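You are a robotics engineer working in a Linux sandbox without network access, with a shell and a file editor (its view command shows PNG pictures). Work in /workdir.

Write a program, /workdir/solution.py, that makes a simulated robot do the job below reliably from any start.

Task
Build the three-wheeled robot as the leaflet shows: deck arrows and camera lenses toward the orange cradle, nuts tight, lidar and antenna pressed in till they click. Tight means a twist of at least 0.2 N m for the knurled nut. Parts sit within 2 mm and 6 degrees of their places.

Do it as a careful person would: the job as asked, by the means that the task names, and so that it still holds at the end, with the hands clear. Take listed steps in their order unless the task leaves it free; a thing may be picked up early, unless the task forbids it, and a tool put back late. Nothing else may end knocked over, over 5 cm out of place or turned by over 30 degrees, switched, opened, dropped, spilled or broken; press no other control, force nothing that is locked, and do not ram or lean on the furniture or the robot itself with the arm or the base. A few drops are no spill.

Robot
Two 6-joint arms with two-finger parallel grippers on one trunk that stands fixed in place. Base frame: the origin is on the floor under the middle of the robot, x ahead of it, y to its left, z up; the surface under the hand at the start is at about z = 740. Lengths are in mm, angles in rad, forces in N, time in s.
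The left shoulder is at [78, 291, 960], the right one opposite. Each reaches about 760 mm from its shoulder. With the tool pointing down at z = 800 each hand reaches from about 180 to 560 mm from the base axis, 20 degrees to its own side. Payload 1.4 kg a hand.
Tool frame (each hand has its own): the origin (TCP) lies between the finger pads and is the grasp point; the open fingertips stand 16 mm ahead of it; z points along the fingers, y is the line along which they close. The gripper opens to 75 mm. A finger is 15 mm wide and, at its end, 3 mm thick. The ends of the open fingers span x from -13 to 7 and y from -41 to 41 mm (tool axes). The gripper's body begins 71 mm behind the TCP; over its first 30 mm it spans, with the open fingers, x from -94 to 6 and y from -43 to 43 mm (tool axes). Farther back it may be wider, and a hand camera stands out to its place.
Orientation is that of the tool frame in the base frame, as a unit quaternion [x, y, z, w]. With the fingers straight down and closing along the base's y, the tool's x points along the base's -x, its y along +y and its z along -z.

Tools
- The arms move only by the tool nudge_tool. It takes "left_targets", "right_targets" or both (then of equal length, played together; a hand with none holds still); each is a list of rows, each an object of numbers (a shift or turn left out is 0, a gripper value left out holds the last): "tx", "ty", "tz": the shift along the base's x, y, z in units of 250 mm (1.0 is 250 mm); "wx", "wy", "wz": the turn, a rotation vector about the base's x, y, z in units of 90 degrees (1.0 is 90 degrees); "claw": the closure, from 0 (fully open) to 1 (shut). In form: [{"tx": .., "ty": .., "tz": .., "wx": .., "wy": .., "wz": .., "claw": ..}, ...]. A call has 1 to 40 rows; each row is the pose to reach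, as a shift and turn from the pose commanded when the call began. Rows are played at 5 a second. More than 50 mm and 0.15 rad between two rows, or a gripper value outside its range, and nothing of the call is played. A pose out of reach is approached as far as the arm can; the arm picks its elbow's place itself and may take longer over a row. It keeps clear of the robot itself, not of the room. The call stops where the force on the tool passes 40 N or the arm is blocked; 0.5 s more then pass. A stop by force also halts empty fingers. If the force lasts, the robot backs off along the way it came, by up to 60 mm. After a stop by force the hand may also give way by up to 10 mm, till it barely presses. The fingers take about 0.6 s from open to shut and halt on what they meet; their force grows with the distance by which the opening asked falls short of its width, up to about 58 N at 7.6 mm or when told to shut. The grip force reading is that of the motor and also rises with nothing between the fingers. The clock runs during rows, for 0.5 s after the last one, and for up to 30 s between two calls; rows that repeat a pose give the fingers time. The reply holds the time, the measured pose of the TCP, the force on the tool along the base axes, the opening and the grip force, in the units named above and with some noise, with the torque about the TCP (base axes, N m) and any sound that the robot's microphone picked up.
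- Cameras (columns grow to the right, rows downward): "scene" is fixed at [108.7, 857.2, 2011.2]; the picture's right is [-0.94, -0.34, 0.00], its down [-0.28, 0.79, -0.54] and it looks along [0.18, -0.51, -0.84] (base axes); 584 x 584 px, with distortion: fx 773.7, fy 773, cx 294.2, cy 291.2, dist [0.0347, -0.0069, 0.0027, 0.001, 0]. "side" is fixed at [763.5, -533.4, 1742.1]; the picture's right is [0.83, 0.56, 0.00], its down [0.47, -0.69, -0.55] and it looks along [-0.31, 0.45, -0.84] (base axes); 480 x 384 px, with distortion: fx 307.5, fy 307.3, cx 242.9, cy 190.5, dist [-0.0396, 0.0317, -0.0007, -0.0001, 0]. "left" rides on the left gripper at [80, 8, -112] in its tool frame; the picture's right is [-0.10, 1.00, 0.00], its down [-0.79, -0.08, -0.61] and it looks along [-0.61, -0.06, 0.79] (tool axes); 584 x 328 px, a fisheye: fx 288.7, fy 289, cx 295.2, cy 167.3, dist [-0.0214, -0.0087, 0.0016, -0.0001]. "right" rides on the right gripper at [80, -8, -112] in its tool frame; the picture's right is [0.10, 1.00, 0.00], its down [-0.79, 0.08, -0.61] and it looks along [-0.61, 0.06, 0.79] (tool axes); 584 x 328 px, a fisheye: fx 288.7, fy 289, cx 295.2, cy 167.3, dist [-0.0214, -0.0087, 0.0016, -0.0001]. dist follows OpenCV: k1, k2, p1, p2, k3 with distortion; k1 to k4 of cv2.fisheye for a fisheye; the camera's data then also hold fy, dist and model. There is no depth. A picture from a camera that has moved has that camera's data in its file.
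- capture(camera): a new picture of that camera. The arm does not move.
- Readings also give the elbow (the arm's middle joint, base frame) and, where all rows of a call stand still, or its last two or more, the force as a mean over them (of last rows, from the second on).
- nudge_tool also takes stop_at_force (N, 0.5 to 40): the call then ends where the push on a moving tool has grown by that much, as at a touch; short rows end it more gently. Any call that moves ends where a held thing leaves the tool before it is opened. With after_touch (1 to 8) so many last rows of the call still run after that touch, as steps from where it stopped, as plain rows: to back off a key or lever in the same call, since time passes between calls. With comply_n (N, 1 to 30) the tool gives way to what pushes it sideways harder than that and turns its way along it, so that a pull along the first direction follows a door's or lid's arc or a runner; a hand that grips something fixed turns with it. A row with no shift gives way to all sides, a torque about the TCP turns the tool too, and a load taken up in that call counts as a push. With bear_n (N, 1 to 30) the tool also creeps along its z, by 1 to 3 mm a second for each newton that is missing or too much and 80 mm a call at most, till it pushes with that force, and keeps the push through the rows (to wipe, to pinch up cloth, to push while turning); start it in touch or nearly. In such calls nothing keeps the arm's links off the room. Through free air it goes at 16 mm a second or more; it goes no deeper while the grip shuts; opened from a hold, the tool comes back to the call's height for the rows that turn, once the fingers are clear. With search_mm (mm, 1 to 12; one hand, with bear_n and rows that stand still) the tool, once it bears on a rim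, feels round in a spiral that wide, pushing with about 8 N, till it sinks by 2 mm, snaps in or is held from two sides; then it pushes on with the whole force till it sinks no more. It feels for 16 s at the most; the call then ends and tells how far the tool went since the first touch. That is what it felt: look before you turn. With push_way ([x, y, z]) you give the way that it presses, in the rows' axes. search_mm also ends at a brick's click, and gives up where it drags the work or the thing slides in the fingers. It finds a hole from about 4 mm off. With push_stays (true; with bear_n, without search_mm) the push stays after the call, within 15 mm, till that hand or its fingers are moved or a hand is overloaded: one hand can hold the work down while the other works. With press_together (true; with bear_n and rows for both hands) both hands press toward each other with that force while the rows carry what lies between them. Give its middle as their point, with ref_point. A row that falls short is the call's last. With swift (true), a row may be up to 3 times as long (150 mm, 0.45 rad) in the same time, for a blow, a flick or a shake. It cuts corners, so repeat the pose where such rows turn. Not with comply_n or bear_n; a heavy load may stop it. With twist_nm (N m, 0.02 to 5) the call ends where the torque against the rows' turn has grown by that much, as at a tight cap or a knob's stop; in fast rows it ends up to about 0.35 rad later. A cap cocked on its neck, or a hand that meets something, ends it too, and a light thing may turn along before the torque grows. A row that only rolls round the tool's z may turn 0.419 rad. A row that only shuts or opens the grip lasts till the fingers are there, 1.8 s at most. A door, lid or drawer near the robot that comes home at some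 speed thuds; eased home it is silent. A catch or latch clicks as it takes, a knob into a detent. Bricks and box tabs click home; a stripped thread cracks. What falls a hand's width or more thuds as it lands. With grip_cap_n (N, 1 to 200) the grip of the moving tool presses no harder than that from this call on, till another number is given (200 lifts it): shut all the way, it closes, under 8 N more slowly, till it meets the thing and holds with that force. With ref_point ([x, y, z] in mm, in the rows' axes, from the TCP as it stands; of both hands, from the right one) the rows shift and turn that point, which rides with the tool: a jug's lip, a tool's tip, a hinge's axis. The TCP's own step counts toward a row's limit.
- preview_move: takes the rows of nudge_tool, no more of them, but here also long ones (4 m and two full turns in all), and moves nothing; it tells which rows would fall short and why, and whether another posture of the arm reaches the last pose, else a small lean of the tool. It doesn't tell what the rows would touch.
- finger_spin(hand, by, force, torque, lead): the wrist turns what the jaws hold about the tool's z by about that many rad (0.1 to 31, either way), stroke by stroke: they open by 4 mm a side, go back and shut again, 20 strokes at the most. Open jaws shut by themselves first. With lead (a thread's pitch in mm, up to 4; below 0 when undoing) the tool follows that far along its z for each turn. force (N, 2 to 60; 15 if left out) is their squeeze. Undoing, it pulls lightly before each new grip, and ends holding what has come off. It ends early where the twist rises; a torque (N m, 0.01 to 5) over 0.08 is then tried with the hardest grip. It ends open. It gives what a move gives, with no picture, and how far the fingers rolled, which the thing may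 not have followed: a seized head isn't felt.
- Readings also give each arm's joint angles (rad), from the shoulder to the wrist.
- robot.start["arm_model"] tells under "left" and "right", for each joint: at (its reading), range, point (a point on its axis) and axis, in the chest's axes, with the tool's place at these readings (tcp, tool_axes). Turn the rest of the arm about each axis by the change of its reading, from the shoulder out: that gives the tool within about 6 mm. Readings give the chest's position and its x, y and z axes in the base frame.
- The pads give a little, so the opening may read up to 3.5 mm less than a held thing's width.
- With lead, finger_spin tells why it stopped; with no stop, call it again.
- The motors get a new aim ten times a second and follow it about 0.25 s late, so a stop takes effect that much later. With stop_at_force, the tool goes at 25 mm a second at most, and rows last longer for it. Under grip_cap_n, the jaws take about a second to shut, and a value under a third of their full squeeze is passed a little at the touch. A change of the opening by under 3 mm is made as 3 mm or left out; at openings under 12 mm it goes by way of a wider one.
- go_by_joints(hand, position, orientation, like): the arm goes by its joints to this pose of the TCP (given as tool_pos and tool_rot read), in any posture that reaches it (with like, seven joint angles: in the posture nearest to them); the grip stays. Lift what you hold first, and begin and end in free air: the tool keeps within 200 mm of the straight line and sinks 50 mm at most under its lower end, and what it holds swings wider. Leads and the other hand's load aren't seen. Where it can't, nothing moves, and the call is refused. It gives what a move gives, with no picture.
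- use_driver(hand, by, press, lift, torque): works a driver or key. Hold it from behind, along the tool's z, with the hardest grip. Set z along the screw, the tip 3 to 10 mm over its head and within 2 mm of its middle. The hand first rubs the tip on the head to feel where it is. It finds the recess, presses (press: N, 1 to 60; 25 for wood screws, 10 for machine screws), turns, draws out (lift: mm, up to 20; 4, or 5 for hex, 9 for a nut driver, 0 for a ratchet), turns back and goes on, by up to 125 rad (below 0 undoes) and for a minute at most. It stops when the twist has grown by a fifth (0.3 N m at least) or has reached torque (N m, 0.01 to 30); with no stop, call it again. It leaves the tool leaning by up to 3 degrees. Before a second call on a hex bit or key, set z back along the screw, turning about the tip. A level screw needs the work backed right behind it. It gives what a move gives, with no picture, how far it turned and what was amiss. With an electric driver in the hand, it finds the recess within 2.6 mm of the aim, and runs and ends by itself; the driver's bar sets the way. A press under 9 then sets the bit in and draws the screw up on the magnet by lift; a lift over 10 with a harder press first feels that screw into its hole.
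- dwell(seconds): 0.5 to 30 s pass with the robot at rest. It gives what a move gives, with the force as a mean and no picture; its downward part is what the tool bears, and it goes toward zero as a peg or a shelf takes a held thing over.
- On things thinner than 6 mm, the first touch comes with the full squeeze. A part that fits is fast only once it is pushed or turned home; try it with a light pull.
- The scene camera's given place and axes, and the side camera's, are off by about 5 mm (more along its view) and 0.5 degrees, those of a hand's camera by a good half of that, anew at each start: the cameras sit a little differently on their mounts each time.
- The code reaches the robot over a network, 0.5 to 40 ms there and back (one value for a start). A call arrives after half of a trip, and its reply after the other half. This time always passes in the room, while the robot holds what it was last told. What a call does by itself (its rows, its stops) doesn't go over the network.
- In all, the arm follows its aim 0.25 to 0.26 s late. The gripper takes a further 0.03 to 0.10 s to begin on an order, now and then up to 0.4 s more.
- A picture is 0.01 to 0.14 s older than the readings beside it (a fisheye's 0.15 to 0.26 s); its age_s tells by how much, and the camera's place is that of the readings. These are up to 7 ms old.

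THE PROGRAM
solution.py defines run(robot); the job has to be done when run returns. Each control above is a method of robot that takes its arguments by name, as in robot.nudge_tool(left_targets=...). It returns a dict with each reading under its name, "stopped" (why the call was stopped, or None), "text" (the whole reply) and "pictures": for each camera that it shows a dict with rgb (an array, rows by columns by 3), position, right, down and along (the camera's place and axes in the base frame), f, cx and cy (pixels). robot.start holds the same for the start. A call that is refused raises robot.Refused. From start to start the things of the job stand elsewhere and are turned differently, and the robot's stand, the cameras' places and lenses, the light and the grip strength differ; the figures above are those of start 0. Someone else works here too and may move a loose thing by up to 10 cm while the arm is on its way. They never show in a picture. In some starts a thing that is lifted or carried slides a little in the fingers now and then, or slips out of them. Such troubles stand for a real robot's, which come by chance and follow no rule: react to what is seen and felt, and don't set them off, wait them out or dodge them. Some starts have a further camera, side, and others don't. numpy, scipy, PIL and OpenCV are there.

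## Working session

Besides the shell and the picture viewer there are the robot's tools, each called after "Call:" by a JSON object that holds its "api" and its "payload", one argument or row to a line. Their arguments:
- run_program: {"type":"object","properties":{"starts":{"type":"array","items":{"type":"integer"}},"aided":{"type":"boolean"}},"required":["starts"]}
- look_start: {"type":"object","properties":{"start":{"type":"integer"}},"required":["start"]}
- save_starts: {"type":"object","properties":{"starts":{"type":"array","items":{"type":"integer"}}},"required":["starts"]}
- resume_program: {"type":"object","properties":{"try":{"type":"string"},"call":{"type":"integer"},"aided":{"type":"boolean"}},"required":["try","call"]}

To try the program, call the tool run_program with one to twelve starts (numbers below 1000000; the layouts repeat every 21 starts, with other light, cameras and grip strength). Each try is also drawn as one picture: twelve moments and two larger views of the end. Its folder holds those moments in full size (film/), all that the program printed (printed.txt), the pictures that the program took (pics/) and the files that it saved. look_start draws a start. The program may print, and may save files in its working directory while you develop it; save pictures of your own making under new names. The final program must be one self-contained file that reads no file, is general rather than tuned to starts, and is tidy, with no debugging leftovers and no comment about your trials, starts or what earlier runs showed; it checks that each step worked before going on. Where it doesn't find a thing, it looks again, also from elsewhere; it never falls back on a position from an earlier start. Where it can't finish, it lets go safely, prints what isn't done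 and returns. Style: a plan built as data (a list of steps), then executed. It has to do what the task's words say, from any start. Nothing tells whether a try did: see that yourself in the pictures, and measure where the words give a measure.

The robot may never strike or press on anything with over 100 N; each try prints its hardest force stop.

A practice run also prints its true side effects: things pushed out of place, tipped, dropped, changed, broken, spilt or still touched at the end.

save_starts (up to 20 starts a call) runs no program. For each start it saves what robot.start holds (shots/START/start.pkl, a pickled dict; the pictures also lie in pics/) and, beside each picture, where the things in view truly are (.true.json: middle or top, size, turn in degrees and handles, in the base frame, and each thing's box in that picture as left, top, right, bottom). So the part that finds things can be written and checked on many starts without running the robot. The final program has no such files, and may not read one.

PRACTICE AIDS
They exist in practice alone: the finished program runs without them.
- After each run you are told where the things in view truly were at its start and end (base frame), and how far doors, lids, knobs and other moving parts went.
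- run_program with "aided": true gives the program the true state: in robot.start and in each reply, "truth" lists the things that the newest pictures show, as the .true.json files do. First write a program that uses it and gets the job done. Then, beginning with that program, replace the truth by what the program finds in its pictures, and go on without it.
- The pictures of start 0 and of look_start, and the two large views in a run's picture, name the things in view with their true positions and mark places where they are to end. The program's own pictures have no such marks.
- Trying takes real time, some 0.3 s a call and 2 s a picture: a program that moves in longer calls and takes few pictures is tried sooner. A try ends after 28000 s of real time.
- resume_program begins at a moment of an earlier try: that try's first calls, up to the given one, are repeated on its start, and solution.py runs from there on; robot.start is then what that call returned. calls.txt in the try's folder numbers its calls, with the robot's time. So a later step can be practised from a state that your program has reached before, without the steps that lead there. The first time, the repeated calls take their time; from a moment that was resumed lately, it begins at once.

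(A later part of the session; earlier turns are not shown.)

```bash
cd /workdir && cat src/i_grasps.py
```

```text
# ---------------------------------------------------------------- grasps and moves

HOVER, DETOUR, GRAZE = 45.0, 2.5, -2.0
ACROSS = turn("z", np.pi / 2)
PAD = np.array([(4.9, 13.3), (-3.6, 13.3), (-22, -8), (4.9, -8)])
LOW_BALLS = np.array([(82, 0, -115, 18), (5, 0, 14.5, 1.5), (-3, 0, 14.5, 1.5), (-85, 0, -66, 14), (-44, 0, -165, 35)])
PINCHES = turn("y", np.pi - radians(np.arange(39, 70, 3))) @ shift(4.6, 0, -14.3)

# Pairs of faces that the pads can take: the frame between them, whose y is the line of closing, then their
# distance and their half sizes along x and z. A cylinder is touched along a line, so one half size is 0.
HANDLES = {
    "drive": [(np.eye(4), 35.1, 13.5, 14.4),
              *((shift(29.2) @ turn("x", radians(roll)), 51.2, 9.5, 0) for roll in range(-36, 37, 9))],
    "short": [(np.eye(4), 14, 0, 15)],
    "long": [(np.eye(4), 14, 0, 25)],
    "lower": [(shift(-8.1, 0, 10) @ ACROSS, 42.4, 39, 6), (shift(52.1, 0, 7.5) @ ACROSS, 40.4, 31, 3.5),
              (shift(52.1, 0, 7.5), 62.4, 20, 3.5), *((shift(-8.1, y, 10), 2.3, 12, 6) for y in (-38.1, 38.1))],
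    "upper": [*((shift(z=10.5) @ way, 37, 0, 6.5) for way in ROUND[:12]), (shift(57.9, 0, 7.5) @ ACROSS, 30.3, 36, 3.5)],
    "nut": [(shift(z=11.65), 26.2, 0, 5.3)],
    "battery": [(shift(z=15) @ ACROSS, 35.3, 35.5, 15), (shift(z=15), 71, 17.6, 15)],
    "computer": [(shift(z=8.35) @ ACROSS, 33, 27.6, 8.35), (shift(z=8.35), 55.2, 16.5, 8.35)],
    "stereo": [(shift(z=14) @ ACROSS, 22.6, 14, 14), (shift(z=14), 64.6, 11.3, 14)],
    "lidar": [(shift(z=32.8), 46.2, 0, 10.5)],
    "antenna": [(shift(z=48), 8.3, 0, 20)],
}


class Grasps:
    """The tool poses, in a part's frame, at which the pads hold it firmly and nothing else of the hand touches it."""

    def __init__(self, kind):
        shape, found, pad = SHAPES[kind], [], ConvexHull(PAD).equations
        leans = turn("y", np.pi + radians(np.arange(-135, 136, 7.5)))
        for frame, width, half_x, half_z in HANDLES[kind]:
            face = np.array([(x, 0, z) for x in np.arange(-half_x, half_x + 0.1, 1.5) for z in np.arange(-half_z, half_z + 0.1, 0.5)])
            heights = np.linspace(-half_z, half_z, 2 * int(half_z / 6) + 3) if half_z else [0]
            anchors = [(0, 0, z) for z in heights] + [(x, 0, half_z / 2) for x in (5 - half_x, half_x - 5) if half_x > 15]
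            depths = shift(z=[-4.5, -8, -11.5] if half_x * half_z == 0 else [-7.5, -11])[:, None, None, None]
            tools = (pose(at=anchors)[:, None, None] @ leans[:, None] @ HALF_TURNS @ depths).reshape(-1, 4, 4)
            points = carry(inverse(tools), face)[..., ::2]
            touch = (points @ pad[:, :2].T + pad[:, 2] < 0).all(-1)[..., None]
            count = touch.sum(1) + 1e-6
            middle = (points * touch).sum(1) / count
            extent = np.sqrt(((points - middle[:, None]) ** 2 * touch).sum((1, 2)) / count[:, 0])
            tools = frame @ tools
            balls = placed(tools, hand_balls("left", width + 5))
            gap = (shape.distance(balls[..., :3].reshape(-1, 3)).reshape(len(tools), -1) - balls[..., 3]).min(1)
            lever = norm(tools[:, :3, 3] + 7 * tools[:, :3, 2] - shape.middle, axis=1)
            cost = ((3.5 / np.maximum(extent, 0.1)) ** 2 + (lever / 40) ** 2 + (max(width - 55, 0) / 9) ** 2
                    + 2 * (width < 6) + 2 * abs(frame[2, 1]) + 0.7 * (half_z == 0))
            found += [(tools[k], width, cost[k]) for k in np.flatnonzero((extent > 1.9) & (gap > 0.5))]
        tools, widths, costs = (np.array(column) for column in zip(*found))
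        signs = ((KINDS[kind].turns[:, None] @ tools) * np.sqrt(np.arange(2, 18)).reshape(4, 4)).sum((2, 3)).min(0)
        unlike = np.unique(signs.round(5), return_index=True)[1]
        self.tools, self.widths, self.costs = tools[unlike], widths[unlike], costs[unlike]


@dataclass
class Move:
    """One pick and one put of a part: at its seat if final, else on the bench."""
    arm: Arm
    grasp: np.ndarray
    width: float
    target: np.ndarray
    final: bool
    cost: float


class Planner:
    """Chooses hand and grasp for taking a part to its seat, or to a spot on the bench from which that is easier."""

    def __init__(self, rig):
        self.rig, self.sight, self.grasps = rig, rig.sight, {kind: Grasps(kind) for kind in HANDLES}

    def costs(self, body, frames, grasps, widths, rise=HOVER, careful=True, stretch=8):
        """For each arm, part frame and grasp, how awkward it is to come down on the part from that far above."""
        tools = frames[:, None] @ grasps
        low = (tools[..., 2, :] @ np.c_[LOW_BALLS[:, :3], np.ones(len(LOW_BALLS))].T - LOW_BALLS[:, 3]).min(-1)
        index = np.nonzero((low > BENCH + GRAZE) & (tools[..., 2, 2] < 0.05) & (abs(tools[..., 2, 1]) < 0.7))
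        costs = np.full((2, *tools.shape[:2]), np.inf)
        for arm, cost in zip(self.rig.arms.values(), costs):
            ends = arm.joints_for(shift(z=[0, rise])[:, None] @ tools[index])
            cost[index] = arm.strain(ends).mean(0) + 0.8 * (1 + tools[index][:, 2, 2]) + 2 * tools[index][:, 2, 1] ** 2
            cost[index] += stretch * np.maximum(1.05 - np.nan_to_num(ends[..., 2]).min(0), 0) ** 2
            if careful:
                space, gaps = Space(arm, skip=[body]), np.where(np.isfinite(cost), FAR, GRAZE)
                for height, width in itertools.product(rise * np.linspace(0, 1, 3 + int(rise / 40)) ** 1.5, set(widths)):
                    open_ = np.argwhere((gaps > GRAZE) & (widths == width))
                    for first in range(0, len(open_), 1000):
                        chunk = tuple(open_[first:first + 1000].T)
                        found = space.clearance(arm.joints_for(backed(tools[chunk], height)), min(width + 7, OPEN), loaded=False)
                        gaps[chunk] = np.minimum(gaps[chunk], np.nan_to_num(found, nan=GRAZE))
                cost += np.where(gaps > GRAZE, np.maximum(6 - gaps, 0) ** 2 / 14 + 8 * np.maximum(1 - gaps, 0), np.inf)
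        return costs

    def spots(self, body):
        """Part frames at free places, indexed by place and heading, then by turns that don't matter; and their costs."""
        sight, shape, known = self.sight, body.shape, KINDS[body.kind]
        places = np.mgrid[215:620:13, -600:600:13, BENCH:BENCH + 1].reshape(3, -1).T + np.r_[sight.random.uniform(0, 13, 2), 0]
        if body.kind in ("lower", "upper"):
            places[:80] = carry(sight.station, DECK_RACKS.repeat(40, 0) + sight.random.uniform(-1, 1, (80, 3)) * (28, 24, 0))
        reach = norm((shape.edge_points - shape.middle)[:, :2], axis=1).max()
        disc = np.mgrid[-96:97:12, -96:97:12, 9:10].reshape(3, -1).T
        disc = np.vstack([disc[norm(disc[:, :2], axis=1) < reach], *carry(ROUND, [(reach, 0, 9), (reach, 0, 60)])])
        balls = placed(pose(at=places), np.c_[disc, np.zeros(len(disc))])
        room = Space(self.rig.arms["left"], skip=[body]).gaps(balls, floor=1).min(1)
        room[:80] *= 2 if body.kind in ("lower", "upper") else 1
        room[~sight.on_bench(places, reach + 25)] = 0
        far = np.array([norm((places - arm_base(hand))[:, :2], axis=1) for hand in HANDS])
        chosen, free = [], room > 6.5
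        for distance in [far.max(0), *far] * 6:
            if free.any():
                chosen.append(np.where(free, abs(distance - 400) / 10 - np.minimum(room, 25), np.inf).argmin())
                free &= norm(places - places[chosen[-1]], axis=1) > 30 + 3 * len(chosen)
        stance = known.stances[0] @ shift(*-shape.middle)
        stance = shift(z=-carry(stance, shape.corners)[:, 2].min()) @ stance
        headings = UPRIGHT if len(known.turns) >= len(ROUND) else ROUND[:len(ROUND) // len(known.turns)]
        frames = pose(at=places[chosen])[:, None, None] @ headings[:, None] @ stance @ known.turns
        return frames.reshape(-1, len(known.turns), 4, 4), np.repeat(np.maximum(25 - room[chosen], 0) / 15, len(headings))

    def plan(self, body, seats, seat_costs, rise, whim):
        """The first move of the cheapest way to any of these seat frames; None if the part cannot be taken where it is.

        The costs of the picks are blurred by the whim, so that a further try is not the same as the last.
        """
        grasps, turns = self.grasps[body.kind], KINDS[body.kind].turns
        picks = self.costs(body, self.sight.where(body) @ turns, grasps.tools, grasps.widths)
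        picks += whim * self.sight.random.random(picks.shape) + whim * self.sight.random.random((2, 1, 1))
        puts = self.costs(body, seats, grasps.tools, grasps.widths, rise, stretch=50) + seat_costs[:, None]
        ranks = [(costs.min((0, 1)) + grasps.costs) for costs in (picks, puts)]
        if not np.isfinite(ranks[0]).any():
            return None
        chosen = np.unique([np.argsort(rank)[:150] for rank in (*ranks, (picks.min(1) + puts.min(1)).min(0) + grasps.costs)])
        picks, puts, effort = picks[..., chosen], puts[..., chosen], grasps.costs[chosen]
        tools, widths = grasps.tools[chosen], grasps.widths[chosen]
        taken, seated = picks.min(1) + effort, puts.min(1)
        onward = seated
        if (taken + seated).min() >= ranks[0].min() + ranks[1].min() + DETOUR:
            spots, spot_costs = self.spots(body)
            rests = self.costs(body, spots.reshape(-1, 4, 4), tools, widths, careful=False).reshape(2, *spots.shape[:2], len(chosen))
            checked = set()
            while len(spots):
                onward, rest = seated, rests.min(2)
                for _ in range(2):
                    values = (rest + (onward + effort)[:, None]).min((0, 2)) + spot_costs + DETOUR
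                    detours = rest + values[:, None]
                    onward = np.minimum(seated, detours.min(1))
                side, grasp = np.unravel_index((taken + onward).argmin(), taken.shape)
                spot = detours[side, :, grasp].argmin()
                if spot in checked or seated[side, grasp] <= onward[side, grasp]:
                    break
                checked.add(spot)
                rests[:, spot] = self.costs(body, spots[spot], tools, widths)
        total = taken + onward
        note("plan", body.kind, "direct", (taken + seated).min(), "best", total.min(), "pick", ranks[0].min(), "seat", ranks[1].min())  #dbg
        if not np.isfinite(total).any():
            raise Trouble(f"no grasp takes the {body.name} to its place")
        side, grasp = np.unravel_index(total.argmin(), total.shape)
        final = seated[side, grasp] <= onward[side, grasp]
        target = seats[puts[side, :, grasp].argmin()] if final else spots[spot, rests[side, spot, :, grasp].argmin()]
        spun = turns[picks[side, :, grasp].argmin()]
        return Move(self.rig.arms[HANDS[side]], spun @ tools[grasp], widths[grasp], target @ inverse(spun), final, total.min())

    def stroke(self, body, seat):
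        """The arm, its first tool pose from the part's foot and the angle for a long and easy clockwise turn of the part."""
        grasps, turns = self.grasps[body.kind], np.concatenate([ROUND[::-1]] * 2)
        costs = self.costs(body, pose(at=seat[:3, 3]) @ ROUND[::-1], grasps.tools, grasps.widths + 5, 8, stretch=0)
        costs = np.tile(costs, (1, 2, 1)) + grasps.costs + np.where(grasps.tools[:, 2, 2] < -0.68, 0, 30)
        best = np.inf, None, None
        for count in range(3, 16):
            spans = sliding_window_view(costs, count, 1)
            effort = (spans.mean(-1) + 6) / (count - 1)
            side, first, grasp = np.unravel_index(effort.argmin(), effort.shape)
            if effort.min() < best[0]:
                best = effort.min(), self.rig.arms[HANDS[side]], turns[first] @ grasps.tools[grasp], (count - 1) * radians(15)
        if best[1] is None:
            raise Trouble(f"no hand can turn the {body.name}")
        return best[1:]

    def haul(self, body, whim):
        """The arm, a pinch that bites past the part's nearer flank however askew, its width, and a free way to drag it nearer."""
        frame, tools, sizes = self.sight.where(body), [], []
        points, middle = carry(frame, body.shape.edge_points), carry(frame, body.shape.middle)
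        for heading, bite in itertools.product(turn("z", radians(np.arange(-90, 91, 6))), (5, 7, 9, 12, 16)):
            along, across = (points @ heading[:3, :2]).T
            tip = along[abs(across - (across.max() + across.min()) / 2) > np.ptp(across) / 2 - 0.7].min() + bite
            low, high = np.percentile(across[along < tip + 4], (0, 100))
            if high - low < OPEN - 7:
                tools += list(heading @ shift(tip, (low + high) / 2, max(BENCH + 13, middle[2] + 3)) @ PINCHES)
                sizes += [(4 * np.ceil((high - low) / 4), bite)] * len(PINCHES)
        tools, (widths, bites) = np.reshape(tools, (-1, 4, 4)), np.reshape(sizes, (-1, 2)).T
        costs = self.costs(body, UPRIGHT, tools, widths, stretch=2)[:, 0] + 120 / bites + (np.maximum(widths - 52, 0) / 7) ** 2
        if not np.isfinite(costs).any():
            return None
        side, best = np.unravel_index((costs + whim * self.sight.random.random(costs.shape)).argmin(), costs.shape)
        arm = self.rig.arms[HANDS[side]]
        out = arm.outward(middle)
        ways = carry(turn("z", radians(np.arange(-75, 76, 15))), np.outer((-35, -55, -80), out)).reshape(-1, 3) + 2 * UP
        stages = pose(at=ways[:, None] * np.linspace(0.25, 1, 4)[:, None])
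        room = Space(arm, skip=[body]).gaps(placed(stages, np.r_[middle, norm((points - middle)[:, :2], axis=1).max()][None]), floor=1)
        efforts = self.costs(body, stages.reshape(-1, 4, 4), tools[[best]], widths[[best]], 10, stretch=0)[side].reshape(len(ways), -1)
        efforts = np.minimum(efforts, 100).mean(1) + np.maximum(8 - room, 0).max((1, 2)) + ways @ out / 8
        note("haul", arm.hand, "cost", costs[side, best], "bite", bites[best], "width", widths[best], "lean", np.degrees(np.arccos(-tools[best][2, 2])), np.degrees(arm.joints_for(tools[best])), "way", ways[efforts.argmin()], efforts.min(), room[efforts.argmin()].min())  #dbg
        return arm, inverse(frame) @ tools[best], widths[best], ways[efforts.argmin()]

    def spot_for(self, arm):
        """Where the arm can set down what it holds."""
        body = arm.load
        spots, spot_costs = self.spots(body)
        frames, grasp = spots.reshape(-1, 4, 4), inverse(self.sight.belief.values[body])
        for careful in (True, False):
            costs = self.costs(body, frames, grasp[None], np.array([arm.opening]), careful=careful)[HANDS.index(arm.hand), :, 0]
            if np.isfinite(costs).any():
                return frames[(costs + spot_costs.repeat(spots.shape[1])).argmin()]
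        raise Trouble(f"there is no place to set the {body.name} down")
```

```bash
cd /workdir && cat src/j_hands.py
```

```text
# ---------------------------------------------------------------- handling

DECKS = ("lower", "upper")
WEIGHTS = {"drive": 1.4, "battery": 1.2, "lower": 0.9, "upper": 0.8, "lidar": 0.8, "computer": 0.5, "stereo": 0.5, "nut": 0.4}
NUT_WIDTH, LEAD, TIGHT, BIT = 26.2, 1 / (2 * np.pi), 0.26, radians(18)
FORCES = (5, 11, 17, 23, 28, 32, 35)
SNUG, LOOSE = spread(0.8, 0.8, 0.6, 1.2, 1.2, 1.5), spread(1.5, 1.5, 4, 3, 3, 3)
SLIDES = spread(0.5, 0.1, 0.5, 0.3, 1.2, 0.3), spread(2.5, 0.3, 2.5, 1.5, 5, 1.5), spread(7, 1, 7, 3, 18, 3)


def outline(half_x, half_y, z=0):
    return np.array([(x, y, z) for x in (-half_x, half_x) for y in (-half_y, half_y)])


def circle(radius, z=0, turns=ROUND):
    return carry(turns, [(-radius, 0, z)])[:, 0]


# The points with which a part meets its seat, and how much lower than the last the first of them is held on the way in.
# A part that goes over a stud leans the other way.
FEET = {"drive": (outline(13.5, 17.5, -14.5), 3.6), "battery": (outline(17.6, 35.5), 3.6), "computer": (outline(16.5, 27.6), 3.2),
        "stereo": (outline(11.3, 32.3), 3.2), "lidar": (circle(9), 1.2), "antenna": (circle(3.2, -8), 0.5),
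        "short": (circle(3, -15), -0.5), "long": (circle(3, -25), -0.5), "nut": (circle(3), -0.4),
        **{kind: (circle(STUD_OUT, 0, THIRDS), 2.0) for kind in DECKS}}


@dataclass
class Step:
    """One part and its seat: a frame on the base part, and how far above it the part begins to engage."""
    kind: str
    base: str
    frame: np.ndarray
    entry: float
    drops: tuple = (0,)
    finish: str = "rest"
    catch: float = 3.8


def right(miss):
    """Whether a part that is this far from its seat counts as sitting in it."""
    return norm(miss[:2]) < 1.7 and miss[2] > -1.7 and norm(miss[3:]) < radians(4.5)


class Hands:
    """Picks parts up, sets them down and seats them."""

    def __init__(self, eyes):
        self.eyes, self.rig, self.sight, self.planner = eyes, eyes.rig, eyes.sight, Planner(eyes.rig)

    def tool_for(self, body, frame):
        """The pose of the tool that puts the part that it holds at this frame."""
        return frame @ inverse(self.sight.belief.values[body])

    def spare(self, arm, body, tool, width, most):
        """The opening that leaves the fingers as much room beside the part as beside all else."""
        openings = np.minimum(width + 2 * np.arange(3.5, most + 0.1, 0.5), OPEN)
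        postures, space = arm.joints_for(np.array([backed(tool, height) for height in (0, 12, 25)])), Space(arm, skip=[body])
        room = [min(space.gaps(arm.balls(postures, opening, loaded=False), floor=1).min() + 1.5, (opening - width) / 2)
                for opening in openings]
        return openings[np.argmax(room)]

    def overlap(self, body, tool):
        """How far the fingertips reach down beside the part."""
        skin = carry(self.sight.where(body), body.shape.skin)
        tips = carry(tool, [(-5, 0, 15), (7, 0, 15)])
        return skin[norm((skin - tips[0])[:, :2], axis=1) < 30, 2].max(initial=0) - tips[:, 2].min()

    def reach(self, arm, body, grasp, width):
        """Brings the open fingers down beside the part; tells whether it stayed where it was meanwhile."""
        def goal():
            return self.sight.where(body) @ grasp

        opening = self.spare(arm, body, goal(), width, 8)
        travel(arm, arm.joints_for(backed(goal(), HOVER)), opening)
        if not self.eyes.check(self.eyes.shoot(arm.hand), body):
            return False
        spare = (opening - width) / 2
        weights = np.diag(1 / np.array([2, min(2, spare / 3), 3, 0.04, 0.06, 0.04])) @ twist_axes(goal()).T
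        above = np.clip(self.overlap(body, goal()) + 6, 10, HOVER - 8)
        arm.follow(arm.line(backed(goal(), above)), pace=20)
        if not self.eyes.check(self.eyes.shoot(arm.hand), body):
            return False
        arm.settle(backed(goal(), above), weights, 4)
        arm.follow(arm.line(goal(), 5), pace=10, touching=True)
        note("pick miss", twist_between(arm.tool, goal()) @ twist_axes(goal()) * np.repeat([1, 57.3], 3), "above", above, "opening", opening)  #dbg
        arm.settle(goal(), np.diag(1 / np.array([2.5, 2.5, 2.2, 0.05, 0.07, 0.05])) @ twist_axes(goal()).T, 3, touching=True)
        if norm(twist_between(arm.tool, goal())[:3]) > 5.5:
            raise Trouble(f"the fingers do not get down beside the {body.name}")
        return True

    def pick(self, body, move):
        """Grips the part; tells whether it stayed where it was till then."""
        arm = move.arm
        if not self.reach(arm, body, move.grasp, move.width):
            return False
        arm.relax()
        arm.grip(0)
        note("gripped", arm.opening, move.width, self.rig.reply[arm.hand + "_gripper_force"])  #dbg
        if not max(SHUT, move.width - 4.5) < arm.opening < move.width + 2.5:
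            raise Trouble(f"the fingers do not hold the {body.name} as meant")
        self.sight.attach(body, arm.hand, move.grasp)
        arm.friction.weigh(WEIGHTS.get(body.kind, 0.2))
        return True

    def let_go(self, arm, rise, cov):
        body = arm.load
        opening = self.spare(arm, body, arm.tool, arm.opening, 5)
        arm.relax()
        self.sight.release(body, cov)
        arm.friction.weigh(0)
        arm.grip(opening)
        arm.rise(max(rise, self.overlap(body, arm.tool) + 8))

    def set_down(self, arm, frame):
        body = arm.load
        travel(arm, arm.joints_for(shift(z=HOVER) @ self.tool_for(body, frame)))
        self.see(arm, [arm.hand])
        arm.follow(arm.line(shift(z=6) @ self.tool_for(body, frame)), pace=20)
        arm.follow(arm.line(shift(z=-4) @ self.tool_for(body, frame), 4), pace=5, touching=True)
        note("set down", twist_between(self.sight.where(body), frame) * np.repeat([1, 57.3], 3))  #dbg
        self.let_go(arm, HOVER, spread(2, 2, 2, 3, 3, 3))
        self.eyes.check(self.eyes.shoot(arm.hand), body)

    def drag(self, body, whim):
        """Draws a part that no grasp reaches nearer over the bench, and finds it again."""
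        if not (haul := self.planner.haul(body, whim)):
            self.eyes.relocate([body])
            raise Trouble(f"no hand gets hold of the {body.name}")
        arm, pinch, width, way = haul
        if self.reach(arm, body, pinch, width):
            opening = arm.opening
            arm.relax()
            arm.grip(0)
            note("pinched", arm.opening, width)  #dbg
            if arm.opening > SHUT:
                arm.follow(arm.line(pose(at=way) @ arm.tool), pace=15, touching=True)
                self.sight.nudge([body], way * (1, 1, 0), np.zeros((6, 6)))
                arm.relax()
            arm.grip(opening)
            arm.rise(HOVER)
            self.eyes.relocate([body])

    # ---- seating

    def seat_frame(self, step):
        return self.sight.where(self.eyes.parts(step.base)[0]) @ step.frame

    def seat_frames(self, step):
        """All frames at which the part may be let go, and what each costs."""
        turns, drops = KINDS[step.kind].turns, np.array(step.drops)
        return (shift(z=drops)[:, None] @ self.seat_frame(step) @ turns).reshape(-1, 4, 4), np.repeat(drops / 24, len(turns))

    def miss(self, body, step):
        """The twist from the part to its seat, turns that don't matter aside."""
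        frame, seat, turns = self.sight.where(body), self.seat_frame(step), KINDS[step.kind].turns
        if len(turns) < len(ROUND):
            return min((twist_between(frame, goal) for goal in seat @ turns), key=lambda twist: norm(twist[3:]))
        axis = frame[:3, 2] * (np.sign(frame[2, 2]) if len(turns) > len(ROUND) else 1)
        lean = np.cross(axis, seat[:3, 2])
        return np.r_[seat[:3, 3] - frame[:3, 3], unit(lean) * np.arctan2(norm(lean), axis @ seat[:3, 2])]

    def aligned(self, body, step, height, twist=np.zeros(6)):
        """The pose of the tool that holds the part square over its seat, this far up, but for a twist about its foot."""
        seat, foot = twisted(self.sight.where(body), self.miss(body, step)), self.foot(body, step)
        return self.tool_for(body, twisted(shift(z=height) @ seat, twist_at(self.sight.where(body)[:3, 3] - foot) @ twist))

    def foot(self, body, step):
        return self.sight.where(body)[:3, 3] + UP * FEET[step.kind][0][0, 2]

    def height(self, body, step):
        return -self.miss(body, step)[2]

    def engaged(self, body, step):
        """Whether the part is in its seat or on its stud, if not all the way down."""
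        miss = self.miss(body, step)
        return norm(miss[:2]) < 4 and -4 < -miss[2] < step.entry - 2 and norm(miss[3:]) < radians(10)

    def lean(self, step, way):
        """The turn that dips the part's leading corner, so that it finds the seat first and stops at its far wall."""
        feet, dip = FEET[step.kind]
        feet = (feet * (1, 1, 0)) @ self.seat_frame(step)[:3, :3].T
        slope = np.linalg.pinv(feet)[:, (feet @ way).argmax()]
        return np.cross(UP, slope) * dip / np.ptp(feet @ slope)

    def watch(self, arm, step, way):
        """Brings the other hand's camera to where it sees the seat from another side; gives the cameras to look with."""
        other, target = self.rig.other(arm), carry(self.seat_frame(step), (0, 0, step.entry + SHAPES[step.kind].corners[:, 2].min()))
        view = self.sight.where(self.eyes.album[-1])[:3, 2] * (1, 1, 0)
        try:
            space = Space.beside(other, way)
            other.follow(Space.beside(other).route(space.viewpoint(target, 190, 330, 32, unlike=[unit(view)])))
            return arm.hand, other.hand
        except Trouble:
            return arm.hand,

    def see(self, arm, cameras):
        """Measures the part that the hand holds with these cameras; it has slid only if that fits clearly better."""
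        if arm.opening < SHUT:
            raise Trouble(f"the {arm.load.name} has slipped out of the fingers")
        sight, body, pictures, trials = self.sight, arm.load, [self.eyes.shoot(camera) for camera in cameras], []
        prior = sight.belief
        for doubt, order in itertools.product(SLIDES, itertools.permutations(pictures)):
            sight.belief = prior.copy()
            sight.loosen_grip(body, doubt)
            shares = [sight.fit(picture, body, 0.42) for picture in order]
            slid = norm(carry(sight.belief.values[body] - prior.values[body], body.shape.corners), axis=1).mean()
            trials.append((np.mean([max(share, 0.3) for share in shares if share is not None] or [1]) - min(slid / 35, 0.25), sight.belief))
            note("  see", shares, slid, trials[-1][0])  #dbg
            if trials[-1][0] > 0.75 + 0.1 * (len(cameras) == 1):
                break
        sight.belief = max(trials, key=lambda trial: trial[0])[1]

    def approach(self, arm, step, cameras):
        """Brings the part just over its seat and a little short of it, moving outward last."""
        body, out = arm.load, arm.outward(self.seat_frame(step)[:3, 3])
        lean, level = self.lean(step, out), step.entry + abs(FEET[step.kind][1]) / 2 + 3
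        for _ in range(3):
            if not np.isfinite(arm.strain(arm.joints_for(self.aligned(body, step, level, np.r_[3 * out, lean])))):
                lean = 0.6 * lean
        arm.follow(arm.line(self.aligned(body, step, level + 1, np.r_[-6 * out, lean])), pace=10)
        self.see(arm, cameras)
        goal = self.aligned(body, step, level, np.r_[-1.5 * out, lean])
        arm.follow(arm.line(goal), pace=6)
        span = norm(FEET[step.kind][0][0, :2]) * (len(KINDS[step.kind].turns) < len(ROUND))
        weights = np.vstack([np.r_[np.cross(UP, out), 0, 0, 0] / 2, np.r_[0, 0, 0, out] / 0.025, np.r_[0, 0, 0, UP] * span / 0.45])
        arm.settle(goal, weights @ twist_at(self.foot(body, step) - arm.tool[:3, 3]), 3, usable=(0, 4, 5))
        note("approach", self.state(arm, step), "lean", np.degrees(lean))  #dbg

    def state(self, arm, step):  #dbg
        m, out = self.miss(arm.load, step), arm.outward(self.seat_frame(step)[:3, 3])  #dbg
        m = -twist_at(self.foot(arm.load, step) - self.sight.where(arm.load)[:3, 3]) @ m  #dbg
        return np.r_[m[:3] @ out, m[:3] @ np.cross(UP, out), m[2] - step.entry, np.degrees(m[3:])]  #dbg

    def rub(self, arm, step, level, depth, advance):
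        """Rubs the part from side to side under a light push, and outward, till it sinks this deep under the level it rides on."""
        body, foot = arm.load, self.foot(arm.load, step)
        out, slopes = arm.outward(foot), arm.jacobian(foot)
        side = np.cross(UP, out)
        ways = np.array([np.r_[out, 0, 0, 0], np.r_[side, 0, 0, 0], np.r_[UP, 0, 0, 0], np.r_[0, 0, 0, UP]]) @ slopes
        outward, across, about = np.zeros((3, 6))
        outward[1:3], across[0] = np.linalg.solve(ways[[0, 2], 1:3], (1, 0)), 1 / ways[1, 0]
        about[[0, 5]] = np.linalg.solve(ways[[1, 3]][:, [0, 5]], (0, 1)) * (step.kind in DECKS)

        def off():
            miss = twist_at(self.foot(body, step) - self.sight.where(body)[:3, 3]) @ self.miss(body, step)
            return -miss[:3] @ out, -miss[:3] @ side

        press, clicks = arm.friction.lag(arm.joints, 1)[1] + radians(0.45), self.rig.clicks
        aim = arm.reading + arm.friction.lag(arm.joints, np.array([0, 0, -0.8 * bool(advance), 0, 0, 0]))
        aim += slopes[2] * -2 / 1000 / STIFFNESS - off()[1] * across
        swing, last, heights = 7, off(), [self.height(body, step)]
        for count in range(24):
            aloft = bool(advance) and heights[-1] > level + 0.5
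            if aloft and count > 3 and heights[-3] - heights[-1] < 0.5:
                level, aloft, press = heights[-1], False, press - radians(0.24)
            press += radians(0.12) * (aloft and count > 0)
            fall = np.clip(heights[-1] - level - 0.5, 0, 6) if aloft else 1.5 * (heights[-1] < step.entry - 1.8)
            aim[1] = arm.reading[1] + press + fall / -ways[2, 1]
            aim += outward * advance * (np.clip(-2.5 - last[0], 0, 2) + (not aloft))
            arm.send([aim + (-1) ** count * swing * across + (-1) ** (count // 2) * radians(2) * about * (not aloft)], pace=4)
            now = off()
            heights.append(self.height(body, step))
            note("  rub", count, self.state(arm, step), "swing", swing, "lag", np.degrees(arm.aim - arm.reading))  #dbg
            if heights[-1] < level - depth or self.rig.clicks > clicks:
                return True
            if now[0] > 3 or not advance and count > 4:
                break
            swing, last = np.clip(swing + 0.4 * (5.5 - abs(now[1] - last[1])) * (count > 0), 4, 15), now
        return False

    def insert(self, arm, step, move):
        """Carries the part over its seat and gets it started there; gives the cameras that see this."""
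        body, drop = arm.load, (move.target - self.seat_frame(step))[2, 3]
        way = arm.joints_for(shift(z=np.linspace(step.entry + 14 - drop, 0, 4)) @ self.tool_for(body, move.target))
        if not np.isfinite(way).all():
            raise Trouble(f"the {body.name} is not held so that it reaches its seat")
        travel(arm, way[0])
        self.see(arm, [arm.hand])
        cameras = self.watch(arm, step, way[1:])
        for attempt in range(4):
            self.approach(arm, step, cameras)
            caught = self.rub(arm, step, step.entry, step.catch, 0.6)
            self.eyes.jostle(0.3, 0.5)
            if caught:
                return cameras
            self.see(arm, cameras); note("missed", self.state(arm, step))  #dbg
            arm.follow(arm.line(shift(z=step.entry + 8 - self.height(body, step)) @ arm.tool), pace=8, touching=True)
            self.see(arm, cameras)
        raise Trouble(f"the {body.name} does not go into its seat")

    def lower(self, arm, step, height):
        """Straightens the part and slides it down its seat to this height."""
        body = arm.load
        for attempt in range(3):
            arm.follow(arm.line(self.aligned(body, step, height - 4), 6), pace=8, touching=True)
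            note("down", self.state(arm, step), self.height(body, step), "to", height)  #dbg
            if self.height(body, step) < height + 2.5 or self.rub(arm, step, height + 2.5, 0, 0):
                return

    def centre(self, arm, step, cameras, clicks):
        """Takes the part off the walls of its pocket, in which it has some play, and presses it home if it sits tight."""
        body = arm.load
        self.see(arm, cameras)
        note("centre", self.miss(body, step) * np.repeat([1, 57.3], 3))  #dbg
        high = self.height(body, step) > 1.2
        if norm(self.miss(body, step)[:2]) > 1.1:
            weights = np.diag(1 / np.array([1.2, 1.2, 2.5, 0.04, 0.04, 0.04])) @ twist_at(self.foot(body, step) - arm.tool[:3, 3])
            arm.settle(self.aligned(body, step, 1.8), weights, 6, touching=True)
            note("centred", self.miss(body, step) * np.repeat([1, 57.3], 3))  #dbg
        for forces in (FORCES[:2], FORCES[1:4], FORCES[2:6]):
            if high:
                self.press(arm, self.foot(body, step), clicks, forces)
                cameras = [arm.hand]
                self.see(arm, cameras)
                high = self.height(body, step) > 1.5
                note("pressed", self.miss(body, step) * np.repeat([1, 57.3], 3))  #dbg
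        return cameras

    def press(self, arm, point, clicks, forces=FORCES):
        """Pushes straight down at this point, harder and harder, till there have been more than so many clicks."""
        park(self.rig.other(arm))
        push = arm.give(point)
        start = arm.reading + arm.friction.lag(arm.joints, np.sign(push) * (abs(push) > 2e-4))
        for force in forces:
            if self.rig.clicks == clicks:
                arm.send([start + push * force] * 2, pace=20)
                note("press", force, arm.tool[:3, 3], "F", self.rig.reply[arm.hand + "_force"], self.rig.reply[arm.hand + "_ft_torque"], "lag", np.degrees(arm.aim - arm.reading), self.rig.clicks - clicks)  #dbg
        arm.send([start], pace=35)

    def push(self, arm, body, clicks):
        """Presses on the part's top with the tips of the shut fingers."""
        arm.grip(0)
        top = carry(self.sight.where(body), (0, 0, body.shape.corners[:, 2].max()))
        tool = pose(arm.tool[:3, :3], top) @ shift(-1, 0, -15)
        arm.follow(arm.line(shift(z=8) @ tool), pace=15)
        arm.follow(arm.line(shift(z=-4) @ tool, 4), pace=6, touching=True)
        self.press(arm, top, clicks)
        arm.rise(HOVER)

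    def screw(self, body, step):
        """Turns the nut down stroke by stroke with a light grip, near the end bit by bit, and tightens it once it bears."""
        arm, first, span = self.planner.stroke(body, self.seat_frame(step))
        angle, idle = span / 2, [0.08]

        def tools(angles):
            return pose(at=self.sight.where(body)[:3, 3]) @ turn("z", -np.array(angles)) @ first

        def swing(end, opening):
            """Turns the hand round the nut to this angle; gives the twist that is felt there."""
            nonlocal angle
            angles, angle = np.linspace(angle, end, int(abs(end - angle) / BIT + 1.8)), end
            arm.swing(arm.joints_for(tools(angles)), opening)
            note("  swing", np.degrees(end), "h", self.height(body, step), "M", self.rig.reply[arm.hand + "_ft_torque"], arm.opening, self.rig.reply[arm.hand + "_gripper_force"], "lag", np.degrees(arm.aim - arm.reading), "off", twist_between(tools(end), arm.tool)[:3] @ (turn("z", -end) @ pose(np.c_[np.cross(first[:3, 1], UP), first[:3, 1], UP]))[:3, :3])  #dbg
            return self.rig.reply[arm.hand + "_ft_torque"][2]

        def probe(opening):
            """The twist after one short stroke. The soft arm and pads limit it, so that it cannot strip the thread."""
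            swing((span - BIT) / 2, wide)
            arm.grip(opening)
            return swing((span + BIT) / 2, opening)

        def tighten():
            """Tells whether the nut withstands the twist asked for, twice running, under a firmer and firmer grip."""
            empty, twists = probe(wide), [0]
            for squeeze in (4.5, 6, 8, 8, 8, 8):
                twists.append(probe(NUT_WIDTH - squeeze) - empty)
                note("tighten", twists[-1])  #dbg
                if min(twists[-2:]) > TIGHT or twists[-1] < 0.1:
                    break
            arm.relax()
            arm.grip(wide)
            return np.mean(sorted(twists)[-2:]) > TIGHT - 0.03 and twists[-1] > 0.2

        park(self.rig.other(arm))
        note("stroke", arm.hand, np.degrees(span), "lean", np.degrees(np.arccos(-first[2, 2])), (inverse(first) @ (0, 0, 11.65, 1))[:3], np.degrees(arm.joints_for(tools([0, span]))).round().tolist())  #dbg
        if not self.reach(arm, body, inverse(self.sight.where(body)) @ tools(angle), NUT_WIDTH):
            raise Trouble(f"the {body.name} is not on its stud")
        wide, bears = arm.opening, self.height(body, step) < 0.7
        for count in range(int(8.5 / LEAD / span) + 4):
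            if bears and tighten():
                break
            swing(0, wide)
            if count % 3 == 2:
                self.eyes.jostle(0.2, 0.4)
                self.sight.fit(self.eyes.shoot(arm.hand), body, 0.4)
                note("height", self.height(body, step))  #dbg
            bears = False
            while angle < span - 0.1 and not bears:
                height = self.height(body, step)
                turned = min(max((height - 0.6) / LEAD, 2 * BIT), span - angle)
                twist = swing(angle + turned, NUT_WIDTH - 2.4)
                self.sight.nudge([body], -0.9 * LEAD * turned * UP, spread(0.01, 0.01, 0.1, 0.01, 0.01, 0.01))
                idle += [twist] * int(height > 1)
                bears = twist > np.median(idle) + 0.1 + 0.06 * (height > 2)
            bears |= self.height(body, step) < -0.9
        else:
            raise Trouble(f"the {body.name} does not get tight")
        arm.rise(HOVER)
        self.eyes.jostle(0.7, 1.5)
        self.verify(body, step, [arm.hand])

    def verify(self, body, step, cameras, height=0):
        """Checks by eye, if need be from more sides, that the part sits in its seat or this far up on it."""
        sight, eyes = self.sight, self.eyes
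        seat = inverse(self.seat_frame(step)) @ shift(z=height) @ twisted(sight.where(body), self.miss(body, step))
        pictures, body.seated = [eyes.shoot(camera) for camera in cameras], False

        def trial(prior, doubt):
            """The belief, the share of edges found and the miss, when the part may be this far from its place."""
            sight.belief = prior.copy()
            sight.tie(body, eyes.parts(step.base)[0], self.seat_frame(step) @ seat, doubt)
            areas = np.array([sight.presence(picture, body)[1] for picture in pictures])
            shares = [(sight.fit(pictures[k], body, 0.3), areas[k] ** 0.5) for k in np.argsort(-areas) if areas[k] > 170]
            shares, weights = np.array([found for found in shares if found[0] is not None] or [(0, 1)]).T
            return sight.belief, np.average(shares, weights=weights), self.miss(body, step) + np.r_[height * UP, 0, 0, 0]

        for looks in range(3):
            if looks:
                target, views = carry(self.seat_frame(step), body.shape.middle), [sight.where(old)[:3, 2] for old in pictures]
                pictures.append(eyes.look(eyes.nearest_arm(target), target, 170, 300, 40, unlike=unit(np.array(views) * (1, 1, 0))))
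            prior = sight.belief
            (snug, share, miss), (loose, best, far) = (trial(prior, doubt) for doubt in (SNUG, (1 + looks) ** 2 * LOOSE))
            note("verify", share, miss * np.repeat([1, 57.3], 3), best, far * np.repeat([1, 57.3], 3))  #dbg
            if share > 0.42 and right(miss) and (share > best - 0.08 or right(far)):
                sight.belief, body.seated = snug, not height
                return
            sight.belief = prior
        sight.belief = loose
        if best < 0.4:
            eyes.relocate([body])
        raise Trouble(f"the {body.name} does not sit right")

    # ---- whole steps

    def candidates(self, step):
        """The loose parts of the step's kind, the nearest to the seat first."""
        bodies = [body for body in self.eyes.parts(step.kind) if not body.seated]
        if not bodies:
            self.eyes.survey()
            raise Trouble(f"the {KINDS[step.kind].name} was not to be seen")
        return sorted(bodies, key=lambda body: norm((self.sight.where(body) - self.seat_frame(step))[:3, 3]))

    def advance(self, step, clicks, whim):
        """Makes the next move toward the step's end; tells whether that is reached."""
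        self.eyes.keep(0)
        self.eyes.hints = {step.kind: shift(z=np.arange(0, step.entry + 3, 3)) @ self.seat_frame(step)}
        bodies = self.candidates(step)
        body, engaged = bodies[0], self.engaged(bodies[0], step)
        if step.kind == "stereo" and body not in self.eyes.faced:
            self.eyes.face(body)
            return False
        if engaged and step.finish == "screw":
            self.screw(body, step)
            return True
        if engaged and right(self.miss(body, step)) and (step.finish in ("rest", "centre") or self.rig.clicks > clicks):
            self.verify(body, step, [])
            return True
        for body in bodies[:1] if engaged else bodies:
            if move := self.planner.plan(body, *self.seat_frames(step), step.entry + 14, whim):
                break
        else:
            self.drag(body, whim)
            return False
        note("move", move.arm.hand, move.width, move.final, move.target[:3, 3], np.degrees(move.arm.joints_for(self.sight.where(body) @ move.grasp)), np.degrees(move.arm.joints_for(move.target @ move.grasp)))  #dbg
        arm, cameras, drop = move.arm, [move.arm.hand], (move.target - self.seat_frame(step))[2, 3]
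        if not self.pick(body, move):
            return False
        if not engaged:
            arm.rise(HOVER, pace=15)
            self.see(arm, [arm.hand])
            if not move.final:
                self.set_down(arm, move.target)
                return False
            cameras = self.insert(arm, step, move)
        if step.finish != "screw":
            self.lower(arm, step, drop)
        if step.finish == "centre":
            cameras = self.centre(arm, step, cameras, clicks)
        if step.finish == "press":
            self.press(arm, self.foot(body, step), clicks)
        self.let_go(arm, max(step.entry + 12 - drop, 30), np.zeros((6, 6)))
        if step.finish == "push" and self.rig.clicks == clicks:
            self.push(arm, body, clicks)
        if step.finish in ("press", "push"):
            if self.rig.clicks == clicks:
                raise Trouble(f"the {body.name} does not click")
            cameras = [arm.hand]
        self.verify(body, step, cameras, drop * (step.finish == "screw"))
        if step.finish == "screw":
            self.screw(body, step)
        return True

    def recover(self, step):
        """Leaves both hands empty and in free air, and every part's place known."""
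        for arm in sorted(self.rig.arms.values(), key=lambda arm: bool(arm.load)):
            body = arm.load
            arm.reset()
            if body:
                arm.grip(0)
            if body and arm.opening > SHUT and self.engaged(body, step):
                self.let_go(arm, step.entry + 12, spread(1, 1, 3, 2, 2, 2))
            elif body and arm.opening > SHUT:
                if Space(arm).clearance(arm.joints[None])[0] < 20:
                    arm.rise(HOVER, pace=15)
                self.see(arm, [arm.hand])
                self.set_down(arm, self.planner.spot_for(arm))
            elif body:
                self.sight.release(body, spread(3, 3, 3, 5, 5, 5))
                arm.friction.weigh(0)
                arm.rise(HOVER)
                self.eyes.relocate([body])
            else:
                if Space(arm).clearance(arm.joints[None])[0] < 12:
                    arm.grip(min(arm.opening + 8, OPEN))
                    arm.rise(HOVER)
                with suppress(Trouble):
                    park(arm)

    def place(self, step):
        """Takes a part of the step's kind to its seat, if need be in several moves and after mishaps."""
        clicks, mishaps, sound = self.rig.clicks, 0, True
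        for _ in range(16):
            try:
                if not sound:
                    self.recover(step)
                sound = True
                if self.advance(step, clicks, min(mishaps, 3)):
                    return
            except (Trouble, self.rig.robot.Refused) as trouble:
                print(f"Trying again: {trouble}.")
                note("TROUBLE", trouble)  #dbg
                mishaps, sound = mishaps + 1, False
                if mishaps > globals().get("MAX_MISHAPS", 99): break  #dbg
        raise Trouble(f"the {KINDS[step.kind].name} could not be fitted")
```

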